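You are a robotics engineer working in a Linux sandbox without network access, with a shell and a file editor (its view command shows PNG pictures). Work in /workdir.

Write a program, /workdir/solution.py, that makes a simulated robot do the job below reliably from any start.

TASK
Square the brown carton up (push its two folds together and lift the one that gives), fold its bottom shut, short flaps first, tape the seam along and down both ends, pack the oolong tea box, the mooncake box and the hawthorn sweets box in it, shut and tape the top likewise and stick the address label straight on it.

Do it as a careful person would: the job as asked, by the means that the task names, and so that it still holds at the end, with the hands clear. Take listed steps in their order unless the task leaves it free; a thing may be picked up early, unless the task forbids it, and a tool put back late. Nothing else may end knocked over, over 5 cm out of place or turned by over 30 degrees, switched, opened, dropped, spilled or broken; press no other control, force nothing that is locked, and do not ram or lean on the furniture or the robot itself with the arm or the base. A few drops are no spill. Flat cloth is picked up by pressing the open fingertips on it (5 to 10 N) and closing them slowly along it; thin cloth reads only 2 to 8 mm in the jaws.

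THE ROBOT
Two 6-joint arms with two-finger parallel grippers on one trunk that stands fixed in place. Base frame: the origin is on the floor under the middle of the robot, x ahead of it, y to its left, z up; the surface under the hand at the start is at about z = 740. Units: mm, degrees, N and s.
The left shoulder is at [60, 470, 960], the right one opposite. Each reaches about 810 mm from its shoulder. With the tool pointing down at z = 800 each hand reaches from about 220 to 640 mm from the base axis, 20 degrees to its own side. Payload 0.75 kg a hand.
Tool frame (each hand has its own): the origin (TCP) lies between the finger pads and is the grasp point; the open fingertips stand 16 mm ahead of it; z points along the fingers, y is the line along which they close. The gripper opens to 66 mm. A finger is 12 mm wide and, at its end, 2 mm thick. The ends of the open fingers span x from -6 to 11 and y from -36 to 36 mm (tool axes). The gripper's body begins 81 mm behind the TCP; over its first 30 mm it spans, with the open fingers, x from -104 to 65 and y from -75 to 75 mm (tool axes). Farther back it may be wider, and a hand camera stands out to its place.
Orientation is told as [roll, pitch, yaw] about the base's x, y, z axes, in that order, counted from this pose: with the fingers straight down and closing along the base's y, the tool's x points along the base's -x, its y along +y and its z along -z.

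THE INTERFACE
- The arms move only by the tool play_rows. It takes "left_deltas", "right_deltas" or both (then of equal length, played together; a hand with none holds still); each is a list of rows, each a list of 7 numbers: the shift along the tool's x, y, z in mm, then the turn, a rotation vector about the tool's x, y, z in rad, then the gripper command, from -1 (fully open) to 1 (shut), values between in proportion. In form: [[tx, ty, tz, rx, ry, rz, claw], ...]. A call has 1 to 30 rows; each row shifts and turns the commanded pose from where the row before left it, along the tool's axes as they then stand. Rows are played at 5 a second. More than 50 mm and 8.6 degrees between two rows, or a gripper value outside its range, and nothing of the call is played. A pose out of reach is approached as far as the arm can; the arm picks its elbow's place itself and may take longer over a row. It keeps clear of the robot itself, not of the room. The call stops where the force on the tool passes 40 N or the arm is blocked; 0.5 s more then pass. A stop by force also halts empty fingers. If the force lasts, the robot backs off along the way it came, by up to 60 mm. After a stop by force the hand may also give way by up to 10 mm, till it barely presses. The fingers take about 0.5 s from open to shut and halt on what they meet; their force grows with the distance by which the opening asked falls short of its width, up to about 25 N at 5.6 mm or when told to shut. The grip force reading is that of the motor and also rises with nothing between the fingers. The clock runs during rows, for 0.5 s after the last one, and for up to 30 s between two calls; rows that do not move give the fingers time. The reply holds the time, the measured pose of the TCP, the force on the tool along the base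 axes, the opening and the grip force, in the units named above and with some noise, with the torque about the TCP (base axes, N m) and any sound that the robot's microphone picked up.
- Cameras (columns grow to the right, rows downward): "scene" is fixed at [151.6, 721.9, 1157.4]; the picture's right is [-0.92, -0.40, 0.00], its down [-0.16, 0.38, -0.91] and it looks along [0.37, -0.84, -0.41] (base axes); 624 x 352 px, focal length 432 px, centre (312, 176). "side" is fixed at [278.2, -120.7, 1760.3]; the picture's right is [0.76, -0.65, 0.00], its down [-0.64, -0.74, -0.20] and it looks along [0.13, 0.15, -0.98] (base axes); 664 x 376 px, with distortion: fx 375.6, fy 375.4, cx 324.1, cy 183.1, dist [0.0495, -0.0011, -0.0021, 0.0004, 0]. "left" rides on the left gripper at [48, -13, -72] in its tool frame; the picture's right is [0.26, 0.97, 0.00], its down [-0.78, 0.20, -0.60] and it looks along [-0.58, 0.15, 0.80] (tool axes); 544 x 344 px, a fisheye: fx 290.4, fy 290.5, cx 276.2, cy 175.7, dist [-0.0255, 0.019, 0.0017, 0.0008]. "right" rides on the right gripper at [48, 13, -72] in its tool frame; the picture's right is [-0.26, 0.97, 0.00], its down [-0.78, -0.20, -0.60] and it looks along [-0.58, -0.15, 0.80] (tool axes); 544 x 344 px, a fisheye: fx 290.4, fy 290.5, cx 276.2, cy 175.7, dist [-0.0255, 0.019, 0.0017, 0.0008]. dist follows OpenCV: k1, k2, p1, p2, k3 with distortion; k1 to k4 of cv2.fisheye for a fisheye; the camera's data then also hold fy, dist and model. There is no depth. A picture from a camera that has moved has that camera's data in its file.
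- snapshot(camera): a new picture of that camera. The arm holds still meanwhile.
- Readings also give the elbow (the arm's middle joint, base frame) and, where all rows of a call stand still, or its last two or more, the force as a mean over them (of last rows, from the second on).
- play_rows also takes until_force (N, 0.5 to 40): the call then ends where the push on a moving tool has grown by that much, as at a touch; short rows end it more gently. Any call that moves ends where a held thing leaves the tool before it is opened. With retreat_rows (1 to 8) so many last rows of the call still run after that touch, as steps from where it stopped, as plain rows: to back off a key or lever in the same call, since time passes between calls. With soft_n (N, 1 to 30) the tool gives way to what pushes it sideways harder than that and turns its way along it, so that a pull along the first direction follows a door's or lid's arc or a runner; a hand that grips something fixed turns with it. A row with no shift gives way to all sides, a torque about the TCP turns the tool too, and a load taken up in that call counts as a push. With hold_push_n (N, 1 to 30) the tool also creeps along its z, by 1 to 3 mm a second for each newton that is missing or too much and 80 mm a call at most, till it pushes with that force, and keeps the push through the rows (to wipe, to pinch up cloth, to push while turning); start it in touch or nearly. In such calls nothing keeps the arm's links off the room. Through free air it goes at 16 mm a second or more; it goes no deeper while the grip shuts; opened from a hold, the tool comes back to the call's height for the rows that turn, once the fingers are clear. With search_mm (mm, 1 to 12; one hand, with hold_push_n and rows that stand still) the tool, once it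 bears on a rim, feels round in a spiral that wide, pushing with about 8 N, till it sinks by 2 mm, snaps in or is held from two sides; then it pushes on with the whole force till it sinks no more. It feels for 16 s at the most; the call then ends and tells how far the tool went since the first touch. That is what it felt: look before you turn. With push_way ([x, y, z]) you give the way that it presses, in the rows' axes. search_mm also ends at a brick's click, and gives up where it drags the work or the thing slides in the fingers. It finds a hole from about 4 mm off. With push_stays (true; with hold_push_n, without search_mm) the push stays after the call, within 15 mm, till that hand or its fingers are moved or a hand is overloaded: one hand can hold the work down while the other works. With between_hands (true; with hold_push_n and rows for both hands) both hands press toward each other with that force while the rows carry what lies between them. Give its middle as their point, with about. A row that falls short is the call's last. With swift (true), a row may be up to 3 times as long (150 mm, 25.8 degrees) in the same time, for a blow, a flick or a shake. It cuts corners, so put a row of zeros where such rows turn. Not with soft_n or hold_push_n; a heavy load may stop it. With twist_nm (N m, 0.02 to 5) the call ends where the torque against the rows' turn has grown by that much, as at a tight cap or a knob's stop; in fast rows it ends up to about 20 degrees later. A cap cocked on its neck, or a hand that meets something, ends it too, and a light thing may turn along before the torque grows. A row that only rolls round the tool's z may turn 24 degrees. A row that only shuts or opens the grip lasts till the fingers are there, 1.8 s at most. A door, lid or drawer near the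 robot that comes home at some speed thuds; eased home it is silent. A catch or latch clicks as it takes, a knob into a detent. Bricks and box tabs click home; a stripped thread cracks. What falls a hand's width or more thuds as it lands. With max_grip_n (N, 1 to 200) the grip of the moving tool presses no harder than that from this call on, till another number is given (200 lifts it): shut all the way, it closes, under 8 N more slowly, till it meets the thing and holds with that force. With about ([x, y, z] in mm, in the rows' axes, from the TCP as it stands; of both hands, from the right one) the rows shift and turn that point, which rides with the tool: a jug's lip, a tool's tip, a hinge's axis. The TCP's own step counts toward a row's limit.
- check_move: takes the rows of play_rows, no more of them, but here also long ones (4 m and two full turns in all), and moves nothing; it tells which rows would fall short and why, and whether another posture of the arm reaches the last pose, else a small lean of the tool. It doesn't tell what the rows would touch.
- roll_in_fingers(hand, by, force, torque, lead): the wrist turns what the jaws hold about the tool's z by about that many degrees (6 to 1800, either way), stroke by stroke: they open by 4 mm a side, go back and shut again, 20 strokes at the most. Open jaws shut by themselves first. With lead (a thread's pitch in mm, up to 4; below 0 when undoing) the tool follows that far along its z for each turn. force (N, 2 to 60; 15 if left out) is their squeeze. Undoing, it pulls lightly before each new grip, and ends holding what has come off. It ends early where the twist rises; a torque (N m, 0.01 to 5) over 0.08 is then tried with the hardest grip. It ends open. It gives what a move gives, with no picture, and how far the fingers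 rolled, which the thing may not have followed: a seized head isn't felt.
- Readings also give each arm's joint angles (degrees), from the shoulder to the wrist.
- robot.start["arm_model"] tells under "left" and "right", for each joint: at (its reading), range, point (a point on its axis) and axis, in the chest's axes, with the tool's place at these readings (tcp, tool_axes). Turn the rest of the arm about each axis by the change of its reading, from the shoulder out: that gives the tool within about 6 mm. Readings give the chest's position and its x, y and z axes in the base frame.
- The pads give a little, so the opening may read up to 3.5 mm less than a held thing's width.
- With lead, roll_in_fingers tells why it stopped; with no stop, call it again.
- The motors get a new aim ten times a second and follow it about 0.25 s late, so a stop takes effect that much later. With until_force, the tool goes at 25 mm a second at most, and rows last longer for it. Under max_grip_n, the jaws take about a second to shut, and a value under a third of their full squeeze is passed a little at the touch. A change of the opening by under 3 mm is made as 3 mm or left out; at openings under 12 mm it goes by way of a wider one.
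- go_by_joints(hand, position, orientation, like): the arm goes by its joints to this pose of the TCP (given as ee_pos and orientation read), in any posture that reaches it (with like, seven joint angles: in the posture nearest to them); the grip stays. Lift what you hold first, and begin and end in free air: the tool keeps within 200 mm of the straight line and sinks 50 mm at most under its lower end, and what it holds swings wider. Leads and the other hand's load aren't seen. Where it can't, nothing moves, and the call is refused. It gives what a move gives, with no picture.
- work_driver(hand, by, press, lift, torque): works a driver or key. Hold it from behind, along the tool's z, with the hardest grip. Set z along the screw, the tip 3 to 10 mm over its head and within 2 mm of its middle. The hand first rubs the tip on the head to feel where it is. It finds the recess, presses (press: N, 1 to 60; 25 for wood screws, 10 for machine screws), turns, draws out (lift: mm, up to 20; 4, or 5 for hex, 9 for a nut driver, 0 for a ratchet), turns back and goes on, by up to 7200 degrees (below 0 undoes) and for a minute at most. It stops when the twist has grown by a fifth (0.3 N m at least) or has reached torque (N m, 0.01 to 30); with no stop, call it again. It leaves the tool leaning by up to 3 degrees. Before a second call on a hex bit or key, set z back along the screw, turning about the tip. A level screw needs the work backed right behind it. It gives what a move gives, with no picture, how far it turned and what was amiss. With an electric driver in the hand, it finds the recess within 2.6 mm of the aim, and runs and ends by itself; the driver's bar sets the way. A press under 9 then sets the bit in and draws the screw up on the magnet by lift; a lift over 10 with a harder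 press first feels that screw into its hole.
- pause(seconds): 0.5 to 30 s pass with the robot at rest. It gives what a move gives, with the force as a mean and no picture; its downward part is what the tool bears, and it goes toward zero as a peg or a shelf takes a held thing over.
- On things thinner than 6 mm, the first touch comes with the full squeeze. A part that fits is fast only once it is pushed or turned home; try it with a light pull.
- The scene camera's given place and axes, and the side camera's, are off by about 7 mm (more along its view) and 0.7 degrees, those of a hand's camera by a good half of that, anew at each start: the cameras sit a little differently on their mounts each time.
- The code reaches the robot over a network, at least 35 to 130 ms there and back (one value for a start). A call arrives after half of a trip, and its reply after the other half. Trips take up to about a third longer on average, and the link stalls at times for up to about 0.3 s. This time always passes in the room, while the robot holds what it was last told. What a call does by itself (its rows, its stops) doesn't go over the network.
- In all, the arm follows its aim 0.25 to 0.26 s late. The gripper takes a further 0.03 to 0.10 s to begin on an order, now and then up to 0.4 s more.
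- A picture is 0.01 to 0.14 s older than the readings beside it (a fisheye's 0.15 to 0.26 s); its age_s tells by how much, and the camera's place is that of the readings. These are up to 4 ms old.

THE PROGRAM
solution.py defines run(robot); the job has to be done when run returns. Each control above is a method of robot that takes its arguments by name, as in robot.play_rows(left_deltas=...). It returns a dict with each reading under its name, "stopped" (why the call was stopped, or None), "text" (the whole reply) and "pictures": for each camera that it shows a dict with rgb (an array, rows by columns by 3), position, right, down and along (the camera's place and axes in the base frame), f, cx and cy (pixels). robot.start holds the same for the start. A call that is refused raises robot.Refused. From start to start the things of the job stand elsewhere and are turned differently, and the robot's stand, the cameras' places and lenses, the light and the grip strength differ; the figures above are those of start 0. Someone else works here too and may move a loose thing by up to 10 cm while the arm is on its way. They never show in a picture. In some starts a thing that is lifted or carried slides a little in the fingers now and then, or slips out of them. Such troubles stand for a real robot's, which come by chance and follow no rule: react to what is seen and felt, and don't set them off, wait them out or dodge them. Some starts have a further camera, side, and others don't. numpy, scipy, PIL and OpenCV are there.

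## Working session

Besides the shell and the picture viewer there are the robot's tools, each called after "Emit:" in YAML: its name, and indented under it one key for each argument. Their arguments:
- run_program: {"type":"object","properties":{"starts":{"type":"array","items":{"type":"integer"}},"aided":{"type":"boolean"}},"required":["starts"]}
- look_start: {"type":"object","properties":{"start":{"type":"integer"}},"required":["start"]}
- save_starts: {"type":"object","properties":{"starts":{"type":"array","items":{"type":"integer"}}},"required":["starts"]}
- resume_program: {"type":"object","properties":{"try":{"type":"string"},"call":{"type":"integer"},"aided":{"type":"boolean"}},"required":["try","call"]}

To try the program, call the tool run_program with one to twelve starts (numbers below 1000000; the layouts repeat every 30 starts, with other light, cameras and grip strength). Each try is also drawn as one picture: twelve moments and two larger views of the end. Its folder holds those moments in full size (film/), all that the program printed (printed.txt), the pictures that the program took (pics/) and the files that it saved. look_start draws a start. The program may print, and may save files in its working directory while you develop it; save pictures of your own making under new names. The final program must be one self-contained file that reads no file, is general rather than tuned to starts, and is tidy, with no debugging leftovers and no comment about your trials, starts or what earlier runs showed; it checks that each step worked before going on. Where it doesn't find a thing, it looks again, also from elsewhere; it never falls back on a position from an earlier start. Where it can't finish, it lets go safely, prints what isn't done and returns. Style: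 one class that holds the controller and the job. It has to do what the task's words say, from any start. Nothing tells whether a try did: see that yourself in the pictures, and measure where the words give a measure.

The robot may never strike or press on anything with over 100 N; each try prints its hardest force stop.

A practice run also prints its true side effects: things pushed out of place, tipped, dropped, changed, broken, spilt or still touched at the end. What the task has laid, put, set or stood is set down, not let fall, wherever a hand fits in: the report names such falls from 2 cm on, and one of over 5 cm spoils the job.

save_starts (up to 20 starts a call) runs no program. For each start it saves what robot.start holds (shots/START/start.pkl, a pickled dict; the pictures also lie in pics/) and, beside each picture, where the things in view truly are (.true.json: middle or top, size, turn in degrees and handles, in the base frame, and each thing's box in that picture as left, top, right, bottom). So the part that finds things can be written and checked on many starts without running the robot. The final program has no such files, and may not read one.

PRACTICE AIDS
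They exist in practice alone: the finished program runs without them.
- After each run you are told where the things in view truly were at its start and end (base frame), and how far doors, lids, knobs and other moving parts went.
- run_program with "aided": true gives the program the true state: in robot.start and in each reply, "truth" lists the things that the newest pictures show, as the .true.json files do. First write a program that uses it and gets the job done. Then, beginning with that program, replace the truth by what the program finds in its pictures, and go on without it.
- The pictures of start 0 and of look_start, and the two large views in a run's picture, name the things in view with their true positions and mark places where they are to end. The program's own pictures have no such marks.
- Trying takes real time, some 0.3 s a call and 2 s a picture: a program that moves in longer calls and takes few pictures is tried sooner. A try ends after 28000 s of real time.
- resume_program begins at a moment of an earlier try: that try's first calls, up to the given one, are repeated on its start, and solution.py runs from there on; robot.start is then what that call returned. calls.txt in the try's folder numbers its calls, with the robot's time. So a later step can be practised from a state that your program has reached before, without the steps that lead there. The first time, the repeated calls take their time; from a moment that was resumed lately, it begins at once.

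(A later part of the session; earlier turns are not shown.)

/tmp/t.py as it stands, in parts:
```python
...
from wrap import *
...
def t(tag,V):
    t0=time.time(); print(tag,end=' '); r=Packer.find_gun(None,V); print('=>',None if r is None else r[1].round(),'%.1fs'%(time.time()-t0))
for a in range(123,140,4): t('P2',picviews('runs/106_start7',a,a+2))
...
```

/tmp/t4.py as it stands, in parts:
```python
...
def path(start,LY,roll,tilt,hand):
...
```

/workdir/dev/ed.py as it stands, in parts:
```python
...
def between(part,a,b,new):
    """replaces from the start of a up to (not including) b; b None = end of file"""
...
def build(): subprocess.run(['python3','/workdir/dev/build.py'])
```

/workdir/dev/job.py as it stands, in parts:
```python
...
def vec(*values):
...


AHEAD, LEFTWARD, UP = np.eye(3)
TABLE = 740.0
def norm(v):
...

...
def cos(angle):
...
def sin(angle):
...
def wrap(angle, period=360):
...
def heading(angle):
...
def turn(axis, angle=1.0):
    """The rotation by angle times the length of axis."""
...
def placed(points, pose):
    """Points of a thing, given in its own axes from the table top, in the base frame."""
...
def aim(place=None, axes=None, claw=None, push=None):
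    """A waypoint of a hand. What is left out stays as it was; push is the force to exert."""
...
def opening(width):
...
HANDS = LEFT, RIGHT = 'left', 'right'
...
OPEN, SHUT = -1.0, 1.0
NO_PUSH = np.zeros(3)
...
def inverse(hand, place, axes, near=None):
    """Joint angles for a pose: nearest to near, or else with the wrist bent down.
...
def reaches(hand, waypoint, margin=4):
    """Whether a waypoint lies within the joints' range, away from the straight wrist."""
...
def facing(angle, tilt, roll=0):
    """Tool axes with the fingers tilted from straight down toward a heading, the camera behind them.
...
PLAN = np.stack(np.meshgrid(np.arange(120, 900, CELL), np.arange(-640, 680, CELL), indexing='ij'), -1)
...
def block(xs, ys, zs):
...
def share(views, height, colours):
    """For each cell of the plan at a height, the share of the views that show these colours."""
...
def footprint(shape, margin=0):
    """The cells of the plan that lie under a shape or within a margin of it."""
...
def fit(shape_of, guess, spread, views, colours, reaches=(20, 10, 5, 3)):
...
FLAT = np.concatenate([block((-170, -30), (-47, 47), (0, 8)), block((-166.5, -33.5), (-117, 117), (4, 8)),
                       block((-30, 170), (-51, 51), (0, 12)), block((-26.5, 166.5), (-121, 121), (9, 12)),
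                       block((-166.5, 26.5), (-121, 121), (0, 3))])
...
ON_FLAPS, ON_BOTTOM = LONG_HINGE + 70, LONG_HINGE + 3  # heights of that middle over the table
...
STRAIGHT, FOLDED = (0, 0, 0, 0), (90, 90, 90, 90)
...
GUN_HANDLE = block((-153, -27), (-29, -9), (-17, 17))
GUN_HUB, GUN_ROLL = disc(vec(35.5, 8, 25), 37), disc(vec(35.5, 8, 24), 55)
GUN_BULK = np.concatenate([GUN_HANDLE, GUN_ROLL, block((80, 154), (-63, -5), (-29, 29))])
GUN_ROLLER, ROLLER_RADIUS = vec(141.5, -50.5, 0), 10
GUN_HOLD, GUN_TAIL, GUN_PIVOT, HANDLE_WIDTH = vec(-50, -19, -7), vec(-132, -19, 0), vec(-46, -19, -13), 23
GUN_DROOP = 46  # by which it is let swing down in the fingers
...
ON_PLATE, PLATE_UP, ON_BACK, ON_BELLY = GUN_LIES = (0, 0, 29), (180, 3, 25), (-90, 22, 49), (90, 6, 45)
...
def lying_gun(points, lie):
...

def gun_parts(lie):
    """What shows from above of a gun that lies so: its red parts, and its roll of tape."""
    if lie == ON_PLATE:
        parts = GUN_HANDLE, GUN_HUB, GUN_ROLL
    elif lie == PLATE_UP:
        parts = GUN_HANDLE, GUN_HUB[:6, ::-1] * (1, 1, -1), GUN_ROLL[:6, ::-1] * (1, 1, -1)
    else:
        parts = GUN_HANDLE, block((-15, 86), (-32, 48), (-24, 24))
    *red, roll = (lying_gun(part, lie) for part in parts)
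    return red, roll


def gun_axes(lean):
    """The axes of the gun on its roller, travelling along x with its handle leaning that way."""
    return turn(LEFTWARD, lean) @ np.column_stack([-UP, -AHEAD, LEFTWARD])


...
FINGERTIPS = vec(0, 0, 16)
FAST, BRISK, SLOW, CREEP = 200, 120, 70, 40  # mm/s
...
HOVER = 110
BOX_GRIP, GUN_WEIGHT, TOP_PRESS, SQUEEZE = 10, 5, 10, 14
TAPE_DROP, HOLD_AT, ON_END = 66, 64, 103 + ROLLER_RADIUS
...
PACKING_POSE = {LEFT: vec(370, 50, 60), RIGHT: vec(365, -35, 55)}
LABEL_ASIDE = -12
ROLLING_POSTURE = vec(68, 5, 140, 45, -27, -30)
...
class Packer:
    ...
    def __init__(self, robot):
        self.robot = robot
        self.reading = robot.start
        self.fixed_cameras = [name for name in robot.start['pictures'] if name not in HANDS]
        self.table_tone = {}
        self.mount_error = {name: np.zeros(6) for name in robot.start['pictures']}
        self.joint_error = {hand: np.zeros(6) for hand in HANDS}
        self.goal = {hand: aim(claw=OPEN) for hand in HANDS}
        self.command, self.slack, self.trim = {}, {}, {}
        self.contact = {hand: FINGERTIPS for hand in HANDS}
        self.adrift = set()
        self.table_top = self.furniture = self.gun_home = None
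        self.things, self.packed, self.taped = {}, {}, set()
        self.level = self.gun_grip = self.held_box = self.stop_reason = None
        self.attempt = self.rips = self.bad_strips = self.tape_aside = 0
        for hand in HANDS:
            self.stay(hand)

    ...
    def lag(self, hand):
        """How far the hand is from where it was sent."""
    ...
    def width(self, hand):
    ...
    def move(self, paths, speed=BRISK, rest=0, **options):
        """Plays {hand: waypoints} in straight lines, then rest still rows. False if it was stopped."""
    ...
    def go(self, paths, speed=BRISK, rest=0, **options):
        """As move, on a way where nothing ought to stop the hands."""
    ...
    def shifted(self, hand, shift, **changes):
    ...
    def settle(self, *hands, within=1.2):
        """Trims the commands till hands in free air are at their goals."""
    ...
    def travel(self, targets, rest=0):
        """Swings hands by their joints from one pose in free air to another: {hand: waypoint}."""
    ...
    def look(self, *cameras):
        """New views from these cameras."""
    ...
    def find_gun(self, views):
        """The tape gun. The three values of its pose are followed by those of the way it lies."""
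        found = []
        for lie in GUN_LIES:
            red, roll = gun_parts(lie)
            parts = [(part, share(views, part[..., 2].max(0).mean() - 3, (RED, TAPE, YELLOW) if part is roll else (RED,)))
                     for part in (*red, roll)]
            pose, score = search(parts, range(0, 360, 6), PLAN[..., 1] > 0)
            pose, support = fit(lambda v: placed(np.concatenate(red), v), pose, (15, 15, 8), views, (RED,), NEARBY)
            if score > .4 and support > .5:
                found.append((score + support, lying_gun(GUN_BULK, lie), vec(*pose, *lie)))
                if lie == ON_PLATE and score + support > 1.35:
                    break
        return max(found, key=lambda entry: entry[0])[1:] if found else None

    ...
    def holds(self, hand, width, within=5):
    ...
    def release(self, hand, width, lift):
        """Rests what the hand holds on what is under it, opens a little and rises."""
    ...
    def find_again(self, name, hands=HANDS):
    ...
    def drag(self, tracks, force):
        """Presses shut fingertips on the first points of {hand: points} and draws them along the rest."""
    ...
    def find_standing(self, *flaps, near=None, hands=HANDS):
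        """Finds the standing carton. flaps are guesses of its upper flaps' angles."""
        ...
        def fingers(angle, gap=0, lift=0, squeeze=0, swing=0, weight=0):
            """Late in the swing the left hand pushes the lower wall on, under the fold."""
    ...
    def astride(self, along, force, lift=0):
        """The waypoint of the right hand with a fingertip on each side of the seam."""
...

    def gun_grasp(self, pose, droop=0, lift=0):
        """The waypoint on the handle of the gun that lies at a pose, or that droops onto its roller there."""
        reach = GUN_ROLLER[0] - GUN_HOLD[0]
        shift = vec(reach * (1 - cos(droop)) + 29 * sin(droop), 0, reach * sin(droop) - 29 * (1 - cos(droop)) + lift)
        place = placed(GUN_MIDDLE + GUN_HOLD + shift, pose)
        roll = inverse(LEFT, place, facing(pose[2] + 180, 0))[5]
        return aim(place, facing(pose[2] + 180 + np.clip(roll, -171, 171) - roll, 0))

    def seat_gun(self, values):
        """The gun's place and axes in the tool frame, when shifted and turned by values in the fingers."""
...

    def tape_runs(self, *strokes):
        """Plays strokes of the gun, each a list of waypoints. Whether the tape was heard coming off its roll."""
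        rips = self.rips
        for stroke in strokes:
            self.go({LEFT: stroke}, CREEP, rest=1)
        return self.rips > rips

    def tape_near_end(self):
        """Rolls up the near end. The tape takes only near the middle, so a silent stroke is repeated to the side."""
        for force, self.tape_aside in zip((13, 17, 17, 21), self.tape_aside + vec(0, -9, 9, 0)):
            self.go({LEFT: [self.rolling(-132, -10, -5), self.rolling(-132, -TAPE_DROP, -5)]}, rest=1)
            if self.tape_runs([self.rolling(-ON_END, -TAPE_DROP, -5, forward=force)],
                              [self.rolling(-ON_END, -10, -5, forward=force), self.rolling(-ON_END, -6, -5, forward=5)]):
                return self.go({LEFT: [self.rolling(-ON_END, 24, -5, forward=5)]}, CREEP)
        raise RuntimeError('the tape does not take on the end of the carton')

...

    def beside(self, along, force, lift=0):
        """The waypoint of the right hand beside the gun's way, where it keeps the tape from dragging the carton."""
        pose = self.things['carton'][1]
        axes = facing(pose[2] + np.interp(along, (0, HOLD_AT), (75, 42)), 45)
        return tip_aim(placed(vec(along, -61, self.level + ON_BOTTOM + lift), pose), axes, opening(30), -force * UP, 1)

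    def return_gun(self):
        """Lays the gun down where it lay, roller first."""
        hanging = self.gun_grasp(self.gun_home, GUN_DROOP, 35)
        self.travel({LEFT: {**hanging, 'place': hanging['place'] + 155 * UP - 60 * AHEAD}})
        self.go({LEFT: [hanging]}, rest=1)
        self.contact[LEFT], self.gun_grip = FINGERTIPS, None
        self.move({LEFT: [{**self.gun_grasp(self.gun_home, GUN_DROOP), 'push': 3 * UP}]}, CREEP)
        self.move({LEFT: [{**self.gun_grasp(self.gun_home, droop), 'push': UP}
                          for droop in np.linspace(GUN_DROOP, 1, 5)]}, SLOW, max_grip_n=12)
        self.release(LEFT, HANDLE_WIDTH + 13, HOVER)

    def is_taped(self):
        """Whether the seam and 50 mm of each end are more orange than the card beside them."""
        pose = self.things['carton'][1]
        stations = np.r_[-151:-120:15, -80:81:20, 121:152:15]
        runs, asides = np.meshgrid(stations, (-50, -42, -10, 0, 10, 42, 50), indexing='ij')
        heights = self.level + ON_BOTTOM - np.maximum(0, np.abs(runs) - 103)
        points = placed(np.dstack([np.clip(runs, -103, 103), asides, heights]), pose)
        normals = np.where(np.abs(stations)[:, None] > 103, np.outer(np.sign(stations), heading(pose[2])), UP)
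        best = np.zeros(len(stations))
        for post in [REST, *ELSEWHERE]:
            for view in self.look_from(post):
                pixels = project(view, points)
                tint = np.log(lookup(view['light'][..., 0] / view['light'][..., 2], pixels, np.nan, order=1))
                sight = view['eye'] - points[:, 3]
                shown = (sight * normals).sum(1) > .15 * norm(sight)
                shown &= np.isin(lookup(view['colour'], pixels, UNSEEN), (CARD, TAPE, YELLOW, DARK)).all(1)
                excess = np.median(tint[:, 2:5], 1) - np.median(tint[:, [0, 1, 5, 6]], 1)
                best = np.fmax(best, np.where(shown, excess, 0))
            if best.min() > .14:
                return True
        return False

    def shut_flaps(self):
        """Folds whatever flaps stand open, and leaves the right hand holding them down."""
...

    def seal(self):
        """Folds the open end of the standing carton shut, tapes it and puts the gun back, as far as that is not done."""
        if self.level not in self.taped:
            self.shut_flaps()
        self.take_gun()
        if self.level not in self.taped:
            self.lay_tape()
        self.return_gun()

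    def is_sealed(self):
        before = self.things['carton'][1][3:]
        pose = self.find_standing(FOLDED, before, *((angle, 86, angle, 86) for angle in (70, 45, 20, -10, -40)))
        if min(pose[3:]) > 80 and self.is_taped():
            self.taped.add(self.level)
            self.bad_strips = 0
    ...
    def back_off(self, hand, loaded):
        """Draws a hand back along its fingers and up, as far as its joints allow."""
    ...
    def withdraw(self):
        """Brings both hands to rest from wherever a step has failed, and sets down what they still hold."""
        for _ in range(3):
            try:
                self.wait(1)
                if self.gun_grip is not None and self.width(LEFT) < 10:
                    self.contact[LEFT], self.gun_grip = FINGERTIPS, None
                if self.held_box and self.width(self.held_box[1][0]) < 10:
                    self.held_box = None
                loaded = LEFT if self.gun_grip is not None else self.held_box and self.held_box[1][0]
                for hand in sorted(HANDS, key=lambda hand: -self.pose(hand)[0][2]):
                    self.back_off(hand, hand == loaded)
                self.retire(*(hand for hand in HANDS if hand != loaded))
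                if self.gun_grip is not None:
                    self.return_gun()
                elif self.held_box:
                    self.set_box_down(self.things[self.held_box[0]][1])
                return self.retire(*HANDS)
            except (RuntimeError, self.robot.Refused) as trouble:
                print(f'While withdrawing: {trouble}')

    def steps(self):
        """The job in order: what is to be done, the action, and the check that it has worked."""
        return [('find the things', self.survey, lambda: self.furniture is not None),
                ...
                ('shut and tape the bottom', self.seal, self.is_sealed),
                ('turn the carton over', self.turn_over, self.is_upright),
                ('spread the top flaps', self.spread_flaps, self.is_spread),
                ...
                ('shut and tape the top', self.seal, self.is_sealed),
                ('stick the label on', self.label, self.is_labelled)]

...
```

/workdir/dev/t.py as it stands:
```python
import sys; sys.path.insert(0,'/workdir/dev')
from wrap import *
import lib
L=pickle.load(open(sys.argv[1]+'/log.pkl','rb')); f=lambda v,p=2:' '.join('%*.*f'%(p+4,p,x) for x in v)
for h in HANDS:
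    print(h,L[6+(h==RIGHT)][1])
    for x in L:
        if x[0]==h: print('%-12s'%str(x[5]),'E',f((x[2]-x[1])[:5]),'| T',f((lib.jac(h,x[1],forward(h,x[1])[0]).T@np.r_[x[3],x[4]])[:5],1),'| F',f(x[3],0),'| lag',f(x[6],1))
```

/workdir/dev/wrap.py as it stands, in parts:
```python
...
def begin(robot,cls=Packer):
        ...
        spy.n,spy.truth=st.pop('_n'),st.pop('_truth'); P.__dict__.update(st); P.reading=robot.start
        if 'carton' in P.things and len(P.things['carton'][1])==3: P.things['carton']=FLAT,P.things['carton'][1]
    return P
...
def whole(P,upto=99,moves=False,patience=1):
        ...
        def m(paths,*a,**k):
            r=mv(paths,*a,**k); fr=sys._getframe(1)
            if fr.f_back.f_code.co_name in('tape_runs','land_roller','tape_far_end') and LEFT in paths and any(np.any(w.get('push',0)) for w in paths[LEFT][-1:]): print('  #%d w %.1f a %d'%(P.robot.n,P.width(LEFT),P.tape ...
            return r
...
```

```bash
cd /workdir; python3 - <<'E'
import sys; sys.path.insert(0,'dev'); from ed import *
between('20',"def gun_parts(lie):","def gun_axes",'''def gun_parts(lie):
    """What shows from above of a gun that lies so: its red parts, and its tape."""
    if lie == ON_PLATE:
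        red, tape = [GUN_HANDLE, GUN_HUB], [GUN_ROLL]
    elif lie == PLATE_UP:
        red, tape = [np.minimum(GUN_HANDLE, (-42, 99, 99))], [GUN_ROLL[:6, ::-1] * (1, 1, -1)]
    else:
        red, tape = [GUN_HANDLE], [block((-15, 86), (-32, 48), (-24, 24)), block((105, 150), (-55, -45), (-24, 24))]
    return [lying_gun(part, lie) for part in red], [lying_gun(part, lie) for part in tape]


''')
rep('40','''            red, roll = gun_parts(lie)
            parts = [(part, share(views, part[..., 2].max(0).mean() - 3, (RED, TAPE, YELLOW) if part is roll else (RED,)))
                     for part in (*red, roll)]
''','''            red, tape = gun_parts(lie)
            parts = [(part, share(views, np.percentile(part[..., 2], 70) - 2, colours))
                     for group, colours in ((red, (RED,)), (tape, (RED, TAPE, YELLOW))) for part in group]
''')
between('60',"    def gun_grasp(self","    def tape_runs",'''    def gun_grasp(self, pose, droop=0, lift=0, hold=GUN_HOLD):
        """The waypoint on the handle of the gun that lies at a pose, or that droops onto its roller there."""
        reach = GUN_ROLLER[0] - hold[0]
        shift = vec(reach * (1 - cos(droop)) + 29 * sin(droop), 0, reach * sin(droop) - 29 * (1 - cos(droop)) + lift)
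        place = placed(lying_gun(hold, tuple(pose[3:])) + shift, pose)
        roll = inverse(LEFT, place, facing(pose[2] + 180, 0))[5]
        return aim(place, facing(pose[2] + 180 + np.clip(roll, -171, 171) - roll, 0))

    def hold_gun(self, slid=0):
        """Notes the gun's place and axes in the tool frame, when it has slid so far in the fingers."""
        taken = facing(180, 0).T
        seat = taken @ turn(LEFTWARD, GUN_DROOP)
        offset = taken @ (GUN_PIVOT - GUN_HOLD) + seat @ (slid * AHEAD - GUN_PIVOT)
        self.gun_grip, self.contact[LEFT] = (offset, seat), offset + seat @ GUN_ROLLER

    def grip_handle(self, hold):
        """Looks at the gun from close by and grips its handle lightly. Whether it is between the fingers."""
        shape, pose = self.things['gun']
        red = np.concatenate(gun_parts(tuple(pose[3:]))[0])
        self.travel({LEFT: {**self.gun_grasp(pose, 0, 130, hold), 'claw': opening(46)}}, rest=2)
        seen, support = fit(lambda v: placed(red, v), pose[:3], (5, 10, 4), self.look(LEFT), (RED,))
        if support < .5 or norm(seen - pose[:3]) > 15:
            return False
        pose[:3] = seen
        self.go({LEFT: [self.gun_grasp(pose, 0, 45, hold)]}, rest=1)
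        self.settle(LEFT)
        if not self.move({LEFT: [self.gun_grasp(pose, hold=hold)]}, CREEP, rest=1) or self.lag(LEFT)[2] > 6:
            return False
        self.settle(LEFT)
        self.move({LEFT: [aim(claw=SHUT)]}, rest=5, max_grip_n=12)
        return self.holds(LEFT, HANDLE_WIDTH, 7)

    def take_gun(self):
        """Takes the gun by its handle with the left hand, and raises it till it stands on its roller.

        The grip is light till the handle has risen, so that the gun comes to hang more in line with the fingers.
        """
        for _ in range(7):
            self.find_again('gun', (LEFT,))
            pose = self.things['gun'][1]
            lie = tuple(pose[3:])
            if lie in (ON_BACK, ON_BELLY):
                side = np.sign(-lie[0])
                self.drag({LEFT: [placed(vec(20, 60 * side, 85), pose), placed(vec(20, -35 * side, 85), pose)]}, 1)
                continue
            if self.grip_handle(GUN_TAIL if lie == PLATE_UP else GUN_HOLD):
                if lie == PLATE_UP:
                    self.turn_gun_over()
                    continue
                self.gun_home = pose if self.gun_home is None else self.gun_home
                self.move({LEFT: [{**self.gun_grasp(pose, droop), 'push': 3 * UP}
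                                  for droop in np.linspace(0, GUN_DROOP, 5)[1:]]}, SLOW, rest=1)
                self.move({LEFT: [aim()]}, rest=3, max_grip_n=200)
                self.hold_gun()
                if self.holds(LEFT, HANDLE_WIDTH, 7) and self.move({LEFT: [self.carrying(pose)]}):
                    return
            self.contact[LEFT], self.gun_grip = FINGERTIPS, None
            self.move({LEFT: [aim(claw=opening(46), push=NO_PUSH), aim(), self.shifted(LEFT, 60 * UP)]}, SLOW)
        raise RuntimeError('the tape gun cannot be taken')

    def carrying(self, pose):
        """The waypoint that has the gun hanging a little over a pose, and drawn back if that is far out."""
        hanging = self.gun_grasp(pose, GUN_DROOP, 50)
        return aim(np.minimum(hanging['place'], (480, np.inf, np.inf)), hanging['axes'], push=NO_PUSH)

    def turn_gun_over(self):
        """Lifts the gun by the end of its handle till it hangs, and lays it down on its plate.

        A nod of the hand swings it through the light grip, to the other side of the fingers.
        """
        goal, angle = self.goal[LEFT], self.things['gun'][1][2]
        hanging = vec(400, 400, TABLE + 325)
        self.go({LEFT: [aim((goal['place'] + hanging) / 2 + 40 * heading(angle)), aim(hanging)]}, SLOW)
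        nods = (aim(hanging, turn(heading(angle - 90), nod) @ goal['axes']) for nod in (45, 35, 25))
        self.go({LEFT: [next((nod for nod in nods if reaches(LEFT, nod)), aim()), aim(axes=goal['axes'])]}, SLOW)
        arc = [self.gun_grasp(GUN_LANDING, droop, hold=GUN_TAIL) for droop in np.linspace(90, 1, 10)]
        self.travel({LEFT: self.gun_grasp(GUN_LANDING, 90, 40, GUN_TAIL)}, rest=3)
        self.go({LEFT: arc}, SLOW)
        self.release(LEFT, HANDLE_WIDTH + 13, HOVER)

    def gun_aim(self, roller, axes, push=NO_PUSH):
        """The waypoint that has the roller's middle at a place and the gun along these axes."""
        tool = axes @ self.gun_grip[1].T
        return aim(roller - tool @ self.contact[LEFT], tool, push=push)

    def roller(self):
        """Where the roller is: along the seam from its middle, to the left of it, and over it."""
        pose = self.things['carton'][1]
        place, axes = self.pose(LEFT)
        return (place + axes @ self.contact[LEFT] - placed(UP * (self.level + ON_BOTTOM), pose)) @ turn(UP, pose[2])

    def rolling(self, along, height, lean, aside=0, forward=0, down=0):
        """The waypoint that has the roller's middle at a place by the seam, and pushes it along the seam and down.

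        Under load the gun swings to the left in the fingers, most of all on the far end.
        """
        pose = self.things['carton'][1]
        body = turn(UP, pose[2])
        aside += self.tape_aside + np.interp(along, (-110, -86, 92, 110), (-4, -11, -12, -17))
        roller = placed(vec(along, aside, self.level + ON_BOTTOM + height), pose)
        return self.gun_aim(roller, body @ gun_axes(lean), body @ vec(forward, 0, -down))

''')
between('60',"    def tape_near_end","    def beside(",'''    def tape_near_end(self, width):
        """Rolls up the near end, pressing hard enough to prise the fingers apart from this width.

        The tape takes only near the middle, so a silent stroke is repeated to the side.
        """
        for self.tape_aside in (0, -13, 13, -26, 26):
            self.go({LEFT: [self.rolling(-132, -10, -5), self.rolling(-132, -TAPE_DROP, -5)]}, rest=1)
            for force in (13, 16, 19):
                self.go({LEFT: [self.rolling(-ON_END, -TAPE_DROP, -5, forward=force)]}, CREEP, rest=1)
                if self.width(LEFT) > width + 1.4:
                    break
            if self.tape_runs([self.rolling(-ON_END, -10, -5, forward=force), self.rolling(-ON_END, -6, -5, forward=5)]):
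                return
        raise RuntimeError('the tape does not take on the end of the carton')

    def land_roller(self, width):
        """Sets the roller on the near end of the seam, feels how far the gun has slid, and returns the place.

        While the fingers are prised apart from this width, the gun is swung back in them.
        """
        def swung():
            return 12 * np.clip(self.width(LEFT) - width, 0, 2.5)

        for along, height in (-84, 26), (-72, 36), (-60, 46):
            self.go({LEFT: [self.rolling(-ON_END, height, -5, forward=5)]}, CREEP)
            along += swung()
            self.go({LEFT: [self.rolling(along, height, 3), self.rolling(along, -4, 5)]}, CREEP, rest=1)
            if self.lag(LEFT)[2] > 5 and self.roller()[0] - swung() > -95:
                self.hold_gun(np.clip(self.lag(LEFT)[2] - ROLLER_RADIUS - 4, -10, 25))
                self.go({LEFT: [self.rolling(along, ROLLER_RADIUS, 5, down=TOP_PRESS)]}, CREEP)
                return along
        raise RuntimeError('the roller does not come onto the seam')

    def on_seam(self, along, lift=0):
        return self.rolling(along, ROLLER_RADIUS + lift, 7, down=0 if lift else TOP_PRESS)

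    def tape_seam(self, first):
        """Rolls along the seam in stretches. A silent one is repeated to the side."""
        for start, stop in itertools.pairwise(np.linspace(first, 92, 4)):
            back = max(first, start - 25)
            for aside in self.tape_aside + vec(-12, 12, -24, 24, 0):
                runs = self.tape_runs([self.on_seam(stop)])
                if self.lag(LEFT)[2] < -12:
                    raise RuntimeError('the roller has left the carton')
                if runs:
                    break
                self.go({LEFT: [self.on_seam(stop, 10)]}, CREEP)
                self.tape_aside = aside
                self.go({LEFT: [self.on_seam(back, 10), self.on_seam(back, 1), self.on_seam(back)]}, CREEP)
            else:
                raise RuntimeError('the tape does not take on the seam')

    def tape_far_end(self):
        """Tips the gun over the far edge, rolls down the end and tears the tape off.

        After a silent stroke a short strip is laid over that edge, further to the side.
        """
        for again, aside in enumerate(np.roll((0, -13, 13), -self.bad_strips)):
            if again:
                self.go({LEFT: [self.rolling(120, 40, 12), self.on_seam(55, 25)]})
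                self.go({LEFT: [self.on_seam(55, 1), self.on_seam(55), self.on_seam(92)]}, CREEP)
            self.go({LEFT: [self.rolling(96, 18, 12), self.rolling(108, 18, 45), self.rolling(122, 10, 72, aside)]}, SLOW)
            runs = self.tape_runs([self.rolling(120, -4, 78, aside),
                                   *(self.rolling(ON_END, height, 80, aside, -10) for height in (-4, -56))])
            self.go({LEFT: [self.rolling(135, 8 - TAPE_DROP, 60), self.rolling(205, 30 - TAPE_DROP, 40)]}, SLOW)
            self.go({LEFT: [self.rolling(190, 40, 25)]})
            if runs:
                return

    def lay_tape(self):
        """Lays one strip over the carton, while the right hand keeps it from being dragged along."""
        width, self.tape_aside = self.width(LEFT), 0
        self.travel({LEFT: self.rolling(-50, 35, 0, 130)})
        self.go({LEFT: [self.rolling(-132, 30, 0, 70), self.rolling(-132, 0, -3, 30)]})
        self.tape_near_end(width)
        first = self.land_roller(width)
        self.go({RIGHT: [self.astride(HOLD_AT, 0, 15), self.beside(HOLD_AT, 0, 15), self.beside(0, 0, 15)]})
        self.go({RIGHT: [self.beside(0, 0), self.beside(0, 15)]}, CREEP)
        self.tape_seam(first)
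        self.go({RIGHT: [self.beside(0, 0, 15), self.beside(-55, 0, 15), self.astride(-70, 0, 15)]})
        self.go({RIGHT: [self.astride(-70, 0), self.astride(-70, 15)]}, CREEP)
        self.tape_far_end()
        self.bad_strips += 1
        self.go({RIGHT: [self.astride(-70, 0, 90)]})

    def lift_gun_off(self):
        """Takes the gun from wherever it is at the carton to the left of it."""
        along, aside, height = self.roller()
        if abs(along) < 220 and aside < 110:
            out, up = np.sign(along) * 20 * (height < 5), max(0, 35 - height)
            shifts = (out, 0, 0), (out, 0, up), (out, 70 - aside, up), (max(out, -50 - along), 130 - aside, up)
            body = turn(UP, self.things['carton'][1][2])
            self.move({LEFT: [aim(self.pose(LEFT)[0] + body @ shift, push=NO_PUSH) for shift in shifts]}, SLOW)

''')
between('60',"    def return_gun(self):","    def is_taped",'''    def return_gun(self):
        """Lays the gun down where it lay, roller first."""
        self.travel({LEFT: self.carrying(self.gun_home)})
        self.go({LEFT: [self.gun_grasp(self.gun_home, GUN_DROOP, 35)]}, rest=1)
        self.contact[LEFT], self.gun_grip = FINGERTIPS, None
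        self.move({LEFT: [{**self.gun_grasp(self.gun_home, GUN_DROOP), 'push': 3 * UP}]}, CREEP)
        self.move({LEFT: [{**self.gun_grasp(self.gun_home, droop), 'push': UP}
                          for droop in np.linspace(GUN_DROOP, 1, 5)]}, SLOW, max_grip_n=12)
        self.release(LEFT, HANDLE_WIDTH + 13, HOVER)

    def is_gun_home(self):
        self.find_again('gun')
        off = self.things['gun'][1] - self.gun_home
        return norm(off[:2]) < 38 and abs(wrap(off[2])) < 20 and not off[3:].any()

    def tidy_gun(self):
        if not self.is_gun_home():
            self.take_gun()
            self.return_gun()

''')
between('60',"    def seal(self):",None,'''    def seal(self):
        """Folds the open end of the standing carton shut and tapes it."""
        self.shut_flaps()
        self.take_gun()
        self.lay_tape()
        self.return_gun()

    def is_sealed(self):
        before = self.things['carton'][1][3:]
        pose = self.find_standing(FOLDED, before, *((angle, 86, angle, 86) for angle in (70, 45, 20, -10, -40)))
        sealed = min(pose[3:]) > 80 and self.is_taped()
        self.bad_strips *= not sealed
        return sealed
''')
rep('30',"self.things, self.packed, self.taped = {}, {}, set()","self.things, self.packed = {}, {}")
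rep('30',"LABEL_ASIDE = -12","GUN_LANDING = vec(410, 410, 10, *ON_PLATE)\nLABEL_ASIDE = -12")
rep('90',"""                ('turn the carton over',""","""                ('put the tape gun back', self.tidy_gun, self.is_gun_home),
                ('turn the carton over',""")
rep('90',"""self.label, self.is_labelled)]""","""self.label, self.is_labelled),
                ('put the tape gun back', self.tidy_gun, self.is_gun_home)]""")
rep('90',"""                for hand in sorted(HANDS, key=lambda hand: -self.pose(hand)[0][2]):
                    self.back_off(hand, hand == loaded)
""","""                for hand in sorted(HANDS, key=lambda hand: -self.pose(hand)[0][2]):
                    if hand == LEFT and self.gun_grip is not None:
                        self.lift_gun_off()
                    else:
                        self.back_off(hand, hand == loaded)
""")
build()
E
python3 /tmp/t.py; cat dev/dry2.py | head -70; grep -n "GUN_MIDDLE\|GUN_RED\|seat_gun" dev/*.py | grep -v job.py | cut -c1-120
```

```text
P2 0.29/0.26 344 489 5 | 0.67/0.75 344 490 21 | 0.27/0.00 420 496 228 | 0.33/0.00 328 408 42 | => [345. 490.  22. 180.   3.  25.] 2.4s
P2 0.22/0.36 312 518 24 | 0.36/0.74 151 448 205 | 0.22/0.00 264 492 240 | 0.21/0.00 192 396 48 | => None 2.3s
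P2 0.26/0.22 341 488 6 | 0.62/0.78 344 492 22 | 0.26/0.00 408 492 234 | 0.28/0.20 255 464 0 | => [344. 492.  23. 180.   3.  25.] 2.5s
P2 0.27/0.24 350 488 4 | 0.62/0.74 344 492 22 | 0.30/0.19 405 443 280 | 0.35/0.00 360 392 60 | => [344. 492.  23. 180.   3.  25.] 2.6s
P2 0.27/0.25 338 488 4 | 0.63/0.75 344 492 22 | 0.23/0.40 324 468 3 | 0.29/0.22 255 465 5 | => [344. 492.  23. 180.   3.  25.] 2.5s
P3 0.27/0.30 284 404 211 | 0.43/0.75 382 412 9 | 0.40/0.00 360 36 228 | 0.41/0.00 404 96 234 | => [382. 412.   9. 180.   3.  25.] 2.6s
P3 0.32/0.48 374 448 10 | 0.46/0.72 397 417 10 | 0.57/0.84 379 413 2 | 0.44/0.57 347 421 7 | => [380. 414.   2. -90.  22.  49.] 2.5s
P3 0.27/0.27 285 403 209 | 0.42/0.74 381 413 9 | 0.40/0.00 360 40 228 | 0.41/0.00 404 96 234 | => [382. 413.  10. 180.   3.  25.] 2.5s
P3 0.28/0.12 324 392 179 | 0.41/0.57 383 416 11 | 0.44/0.71 379 413 2 | 0.40/0.00 404 76 228 | => [379. 413.   2. -90.  22.  49.] 2.4s
P3 0.31/0.49 373 453 13 | 0.47/0.56 399 430 15 | 0.50/0.74 380 411 0 | 0.36/0.00 404 96 234 | => [380. 412.   1. -90.  22.  49.] 2.6s
P1 0.74/0.69 437 355 12 | => [437. 355.  13.   0.   0.  29.] 0.7s
P1 0.73/0.88 425 396 14 | => [425. 396.  15.   0.   0.  29.] 0.7s
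"""kinematic dry run of the real program on saved start pictures: python3 dev/dry2.py first_step last_step starts..."""
import sys,pickle,copy; sys.path.insert(0,'/workdir/dev')
from wrap import *
def arm(h,q,w=40):
    e,wr,_,_,Q=links(h,q); p=wr+200*Q[:,2]; t=np.linspace(0,1,9)[:,None]
    P=hand_points(w); P=np.concatenate([P,corners((-22,0,22),(-75,-56,56,75),(-81,-96,-112)),corners((-65,-92,-120),(-30,0,30),(-110,-130,-150))]); mid=np.concatenate([corners((0,),(-50,0,50),(-97,)),corners((-92,),(0,),(-130,)),corners((0,),(0,),(-30,-60,-130,-170,-210))])
    X=np.concatenate([p+P@Q.T,p+mid@Q.T,e+(wr-e)*t,SHOULDER[h]+(e-SHOULDER[h])*t]); return X,np.r_[np.zeros(len(P)),22,22,22,28,15,25,35,35,38,np.full(18,38)]
class Dry(Packer):
    dry=True
    def __init__(s,n):
        st=pickle.load(open(f'/workdir/shots/{n}/start.pkl','rb')); s.rows=0; s.calls=0; s.pics=0; s.worst={}; s.n=n
        class R:
            start=st; Refused=KeyError; n=0; truth={}
            def snapshot(r,camera): return dict(pictures=st['pictures'])
            def play_rows(r,**k):
                s.calls+=1; rows=next(v for a,v in k.items() if 'deltas' in a); s.rows+=len(rows)+3
                for a,v in k.items():
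                    if 'deltas' in a:
                        v=np.array(v); assert norm(v[:,:3]).max()<50 and np.degrees(norm(v[:,3:6]).max())<8.6,(norm(v[:,:3]).max(),np.degrees(norm(v[:,3:6]).max()))
                s.check(); return dict(st,stopped=None,text='heard: rip snap')
            def go_by_joints(r,**k):
                h=k['hand']; s.track[h]=[dict(s.goal[h],**aim(*forward(h,q)),q=q) for q in np.linspace(s.goal[h]['q'],np.delete(k['like'],2)*JOINT_SENSE[h],12)]; w=s.worst.get('q6',(99,'','')); s.check(); s.worst['q6']=w
                s.calls+=1; s.rows+=10; return dict(st,stopped=None,text='')
            def pause(r,seconds): s.rows+=5*seconds; return dict(st,stopped=None,text='')
        s.ready=False; s.track={h:[] for h in HANDS}; super().__init__(R()); s.V=Packer.look(s,*HANDS,*s.fixed_cameras); s.ready=True; s.step=''
    def joints(s,h): return s.goal[h]['q'] if s.ready else super().joints(h)
    def row_to(s,h,g): s.track[h].append(g); return super().row_to(h,g)
    def note(s,k,v,info=''):
        if v<s.worst.get(k,(1e9,))[0]: s.worst[k]=(v,s.step,info)
    def check(s):
        fn=['%s:%d'%(f.name,f.lineno) for f in traceback.extract_stack() if f.filename.endswith('job.py') and f.name not in('move','go')][-2:]; s.step='.'.join(fn)
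        rel=None if s.furniture is None else s.relief('carton',*BOXES,*(['gun'] if 'gun' in s.step or 'tape' in s.step else []),*(['feeder'] if 'label' in s.step else []))
        for i in range(max(map(len,s.track.values()))):
            G={h:s.track[h][i] if s.track[h] else s.goal[h] for h in HANDS}; B={h:arm(h,G[h]['q'],33*(1-G[h]['claw'])) for h in HANDS}
            if getattr(s,'gun_grip',None) is not None:
                p,Q=s.gun_grip; X=np.concatenate([corners(np.linspace(-150,-30,9),(-19,),(0,)),corners((35.5,),(8,),(-20,0,20)).repeat(16,0)+50*np.array([heading(a) for a in np.arange(48)*22.5]),np.array([(x,np.interp(x,(-27,150),(-26,-57)),z) for x in range(-27,151,12) for z in(-25,)]),corners((141,),(-50,),(-20,0,20))])
                B[LEFT]=(np.vstack([B[LEFT][0],G[LEFT]['place']+(p+X@Q.T)@G[LEFT]['axes'].T]),np.r_[B[LEFT][1],np.full(9,17),np.full(48+15,5),np.full(3,11)])
            D=norm(B[LEFT][0][:,None]-B[RIGHT][0])-B[LEFT][1][:,None]-B[RIGHT][1]; s.note('arms',D.min(),tuple(map(int,np.unravel_index(D.argmin(),D.shape))))
            for h in HANDS:
                if not s.track[h]: continue
                s.note('joint',joint_margin(G[h]['q']),(h[0],G[h]['q'].round())); s.note('q6',abs(G[h]['q'][4]),h[0])
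                if rel is not None:
                    X,r=B[h]; H=lookup(rel,cells(X),0); c=np.where((H>0)|(np.arange(len(X))>19),X[:,2]-r-TABLE-H,99); s.note('room',c.min(),(h[0],int(c.argmin()),X[c.argmin()].round()))
        s.track={h:[] for h in HANDS}
    def calibrate(s):
        from pnp import truepose
        from lay import truth
        T=truth(s.n); fl=s.find_flat(s.V); gun=T.get('red tape gun')
        if gun: g=vec(*gun['centre'][:2],gun['yaw'])
        else: g=search([(GUN_HANDLE, share(s.V, 44, (RED,))), (GUN_HUB, share(s.V, 54, (RED,))),(GUN_ROLL, share(s.V, 50, (RED, TAPE, YELLOW)))],range(0,360,6),PLAN[...,1]>200)[0]
        L=T['address label']; s.things={'carton':fl,'gun':(GUN_BULK,g),'feeder':(np.concatenate([LABEL,FEEDER]),vec(*L['centre'][:2],wrap(L['yaw']+90,180))),**{n:(box_shape(BOXES[n][1]),vec(*T[n]['centre'][:2],T[n]['yaw'])) for n in BOXES}}
        s.finders=lambda:{n:(lambda V,n=n:s.things[n]) for n in s.things}; s.find_flat=lambda V:s.things['carton']; job.fit=lambda f,g,*a,**k:(np.array(g,float),1.)
        s.adjust=lambda *a:1; super().calibrate(); return s.V
    def look(s,*c): s.pics+=len(c) or 4; return s.V
    def holds(s,*a): return True
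    def draw_box(s,n):
        d=s.drag; T={}; s.drag=lambda t,f:(T.update(t),d(t,f)); super().draw_box(n); del s.drag; t=list(T.values())[0]; s.things[n][1][:2]+=(t[1]-t[0])[:2]; s.moves.append('draw')
    def slide(s,path): super().slide(path); s.things['carton']=(FLAT,path[-1]); s.paths.append(path)
    def shift_box(s,n,z): b=s.things[n][1]; super().shift_box(n,z); s.moves.append(n[:3])
realfit=job.fit
def picture(P,start):
    im=np.dstack([255-np.minimum(P.furniture,120)*1.5]*3).astype(np.uint8); im[P.table_top]=(200,255,200)
    for T,c in((start,(255,0,0)),(P.things,(0,0,255))):
        for s,p in T.values(): cv2.polylines(im,list(np.int32(cells(placed(s,p)))),True,c)
    for path in P.paths:
        for p in path: cv2.polylines(im,[np.int32(cells(placed(block((-170,170),(-121,121),(0,1))[4],p)))],True,(0,160,160))
    im=im[::-1,::-1][20:,30:-10].copy(); cv2.putText(im,str(P.n),(2,14),0,.5,(0,0,0)); return im
def report(P,tag):
    print(tag,'t=%d calls %d pics %d'%(P.rows/5,P.calls,P.pics),*['%s %.0f'%(k,v[0])+(' <%s %s>'%v[1:] if v[0]<{'arms':20,'joint':3,'q6':7,'room':8}[k] else '') for k,v in sorted(P.worst.items())]); P.worst={}
if __name__=='__main__':
dev/wrap.py:217:    t=P.robot.truth.get('red tape gun'); p,Q=P.pose(LEFT); off,seat_=P.seat_gun(np.zeros(6)); G=Q@seat_;
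```

```bash
cd /workdir; python3 - <<'E'
import sys,re; sys.path.insert(0,'dev'); from ed import *
rep('40',"""        found = []
        for lie in GUN_LIES:""","""        allowed = (PLAN[..., 1] > 0) & ~footprint(placed(*self.things['carton']), 30)
        found = []
        for lie in GUN_LIES:""")
rep('40',"range(0, 360, 6), PLAN[..., 1] > 0)","range(0, 360, 6), allowed)")
rep('40',"if score > .4 and support > .5:\n                found","if score > (.4 if lie == ON_PLATE else .48) and support > .5:\n                found")
build()
s=open('dev/dry2.py').read()
s=s.replace("'gun':(GUN_BULK,g)","'gun':(lying_gun(GUN_BULK,ON_PLATE),vec(*g,*ON_PLATE))"); open('dev/dry2.py','w').write(s)
s=open('dev/dry3.py').read()
s=s.replace("    P.things['carton']=FLAT,","    P.things['gun']=lying_gun(GUN_BULK,ON_PLATE),vec(*P.things['gun'][1][:3],*ON_PLATE)\n    P.things['carton']=FLAT,"); open('dev/dry3.py','w').write(s)
s=open('dev/wrap.py').read()
s=s.replace("off,seat_=P.seat_gun(np.zeros(6));","seat_=facing(180,0).T@turn(LEFTWARD,GUN_DROOP); off=facing(180,0).T@(GUN_PIVOT-GUN_HOLD)-seat_@GUN_PIVOT;")
s=s.replace("        if 'carton' in P.things and len(","        if 'gun' in P.things and len(P.things['gun'][1])==3: P.things['gun']=P.things['gun'][0],vec(*P.things['gun'][1],*ON_PLATE); P.gun_home=None\n        if 'carton' in P.things and len(")
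s=s.replace("in('tape_runs','land_roller','tape_far_end')","in('tape_runs','land_roller','tape_far_end','tape_near_end')")
open('dev/wrap.py','w').write(s)
E
sed -i 's/Packer.find_gun(None,V)/Packer.find_gun(type("S",(),dict(things={"carton":(standing_carton(ON_FLAPS,FOLDED),WORK_POSE)})),V)/' /tmp/t.py; python3 /tmp/t.py | sed 's/.*=>//' | tr '\n' ' '; ls /tmp/lay*.pkl | wc -l; time python3 dev/dry3.py 4 2>&1 | cut -c1-250 | grep -v "squar\|stand"
```

```text
 [345. 490.  22. 180.   3.  25.] 2.4s  None 2.5s  [344. 492.  23. 180.   3.  25.] 2.5s  [344. 492.  23. 180.   3.  25.] 2.6s  [344. 492.  23. 180.   3.  25.] 2.4s  None 2.4s  [380. 414.   2. -90.  22.  49.] 2.4s  None 2.4s  None 2.4s  [380. 412.   1. -90.  22.  49.] 2.3s  [437. 355.  13.   0.   0.  29.] 0.7s  [425. 396.  15.   0.   0.  29.] 0.6s 30
0 shut and tap t=244 calls 85 pics 27 arms -27 <lay_tape:1621.travel:747 (177, 144)> joint 1 <return_gun:1651.travel:747 ('l', array([ 13.,  17.,  90.,   0.,  73., 174.]))> q6 20 room -49 <release:1004.bear:710 ('l', 0, array([507., 392., 749.]))>
1 shut and tap t=233 calls 83 pics 27 arms 6 <tape_seam:1590.tape_runs:1546 (238, 1)> joint 4 q6 20 room -49 <release:1004.bear:710 ('l', 0, array([432., 450., 749.]))>
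2 shut and tap t=233 calls 83 pics 27 arms 6 <tape_seam:1590.tape_runs:1546 (238, 1)> joint 4 q6 20 room -49 <release:1004.bear:710 ('l', 0, array([412., 427., 749.]))>
3 shut and tap t=235 calls 83 pics 27 arms 6 <tape_seam:1590.tape_runs:1546 (238, 1)> joint 4 q6 20 room -49 <release:1004.bear:710 ('l', 0, array([528., 436., 749.]))>
4 shut and tap t=231 calls 83 pics 27 arms 6 <tape_seam:1590.tape_runs:1546 (238, 1)> joint 21 q6 20 room -49 <release:1004.bear:710 ('l', 0, array([360., 386., 749.]))>
5 shut and tap t=234 calls 83 pics 27 arms 6 <tape_seam:1590.tape_runs:1546 (238, 1)> joint 4 q6 20 room -49 <release:1004.bear:710 ('l', 0, array([433., 370., 749.]))>
6 shut and tap t=242 calls 85 pics 27 arms -18 <lay_tape:1621.travel:747 (178, 141)> joint 4 q6 20 room -49 <release:1004.bear:710 ('l', 0, array([415., 453., 749.]))>
7 shut and tap t=233 calls 83 pics 27 arms 6 <tape_seam:1590.tape_runs:1546 (238, 1)> joint 21 q6 20 room -49 <release:1004.bear:710 ('l', 0, array([381., 336., 749.]))>
8 shut and tap t=232 calls 83 pics 27 arms 6 <tape_seam:1590.tape_runs:1546 (238, 1)> joint 15 q6 20 room -49 <release:1004.bear:710 ('l', 0, array([396., 375., 749.]))>
9 shut and tap t=241 calls 85 pics 27 arms -18 <lay_tape:1621.travel:747 (178, 141)> joint 4 q6 20 room -49 <release:1004.bear:710 ('l', 0, array([411., 450., 749.]))>
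10 shut and tap t=231 calls 83 pics 27 arms 6 <tape_seam:1590.tape_runs:1546 (238, 1)> joint 21 q6 20 room -49 <release:1004.bear:710 ('l', 0, array([425., 428., 749.]))>
11 shut and tap t=234 calls 83 pics 27 arms 6 <tape_seam:1590.tape_runs:1546 (238, 1)> joint 10 q6 20 room -49 <release:1004.bear:710 ('l', 0, array([492., 408., 749.]))>
12 shut and tap t=233 calls 83 pics 27 arms 6 <tape_seam:1590.tape_runs:1546 (238, 1)> joint 12 q6 20 room -49 <release:1004.bear:710 ('l', 0, array([395., 301., 749.]))>
13 shut and tap t=231 calls 83 pics 27 arms 6 <tape_seam:1590.tape_runs:1546 (238, 1)> joint 12 q6 20 room -49 <release:1004.bear:710 ('l', 0, array([392., 408., 749.]))>
14 shut and tap t=235 calls 83 pics 27 arms 6 <tape_seam:1590.tape_runs:1546 (238, 1)> joint 4 q6 20 room -49 <release:1004.bear:710 ('l', 0, array([502., 354., 749.]))>
15 shut and tap t=232 calls 83 pics 27 arms 6 <tape_seam:1590.tape_runs:1546 (238, 1)> joint 21 q6 20 room -49 <release:1004.bear:710 ('l', 0, array([513., 335., 749.]))>
16 shut and tap t=232 calls 83 pics 27 arms 6 <tape_seam:1590.tape_runs:1546 (238, 1)> joint 21 q6 20 room -49 <release:1004.bear:710 ('l', 0, array([388., 354., 749.]))>
17 shut and tap t=233 calls 83 pics 27 arms 6 <tape_seam:1590.tape_runs:1546 (238, 1)> joint 4 q6 20 room -49 <release:1004.bear:710 ('l', 0, array([379., 461., 749.]))>
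18 shut and tap t=233 calls 83 pics 27 arms 6 <tape_seam:1590.tape_runs:1546 (238, 1)> joint 19 q6 20 room -49 <release:1004.bear:710 ('l', 0, array([497., 391., 749.]))>
19 shut and tap t=232 calls 83 pics 27 arms 6 <tape_seam:1590.tape_runs:1546 (238, 1)> joint 20 q6 20 room -49 <release:1004.bear:710 ('l', 0, array([415., 360., 749.]))>
20 shut and tap t=239 calls 84 pics 27 arms -11 <lay_tape:1621.travel:747 (178, 141)> joint 20 q6 20 room -49 <release:1004.bear:710 ('l', 0, array([443., 481., 749.]))>
21 shut and tap t=233 calls 83 pics 27 arms 6 <tape_seam:1590.tape_runs:1546 (238, 1)> joint 21 q6 20 room -49 <release:1004.bear:710 ('l', 0, array([371., 317., 749.]))>
22 shut and tap t=232 calls 83 pics 27 arms 6 <tape_seam:1590.tape_runs:1546 (238, 1)> joint 21 q6 20 room -49 <release:1004.bear:710 ('l', 0, array([472., 386., 749.]))>
23 shut and tap t=243 calls 85 pics 27 arms -18 <lay_tape:1621.travel:747 (178, 141)> joint 4 q6 20 room -49 <release:1004.bear:710 ('l', 0, array([419., 450., 749.]))>
24 shut and tap t=234 calls 83 pics 27 arms 6 <tape_seam:1590.tape_runs:1546 (238, 1)> joint 7 q6 20 room -49 <release:1004.bear:710 ('l', 0, array([479., 409., 749.]))>
25 shut and tap t=231 calls 83 pics 27 arms 6 <tape_seam:1590.tape_runs:1546 (238, 1)> joint 19 q6 20 room -49 <release:1004.bear:710 ('l', 0, array([373., 372., 749.]))>
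26 shut and tap t=231 calls 83 pics 27 arms 6 <tape_seam:1590.tape_runs:1546 (238, 1)> joint 18 q6 20 room -49 <release:1004.bear:710 ('l', 0, array([404., 442., 749.]))>
27 shut and tap t=233 calls 83 pics 27 arms 6 <tape_seam:1590.tape_runs:1546 (238, 1)> joint 11 q6 20 room -49 <release:1004.bear:710 ('l', 0, array([442., 408., 749.]))>
28 shut and tap t=231 calls 83 pics 27 arms 6 <tape_seam:1590.tape_runs:1546 (238, 1)> joint 21 q6 20 room -49 <release:1004.bear:710 ('l', 0, array([416., 422., 749.]))>
29 shut and tap t=232 calls 83 pics 27 arms 6 <tape_seam:1590.tape_runs:1546 (238, 1)> joint 18 q6 20 room -49 <release:1004.bear:710 ('l', 0, array([374., 390., 749.]))>
real	1m11.756s
user	1m9.705s
sys	0m1.667s
```

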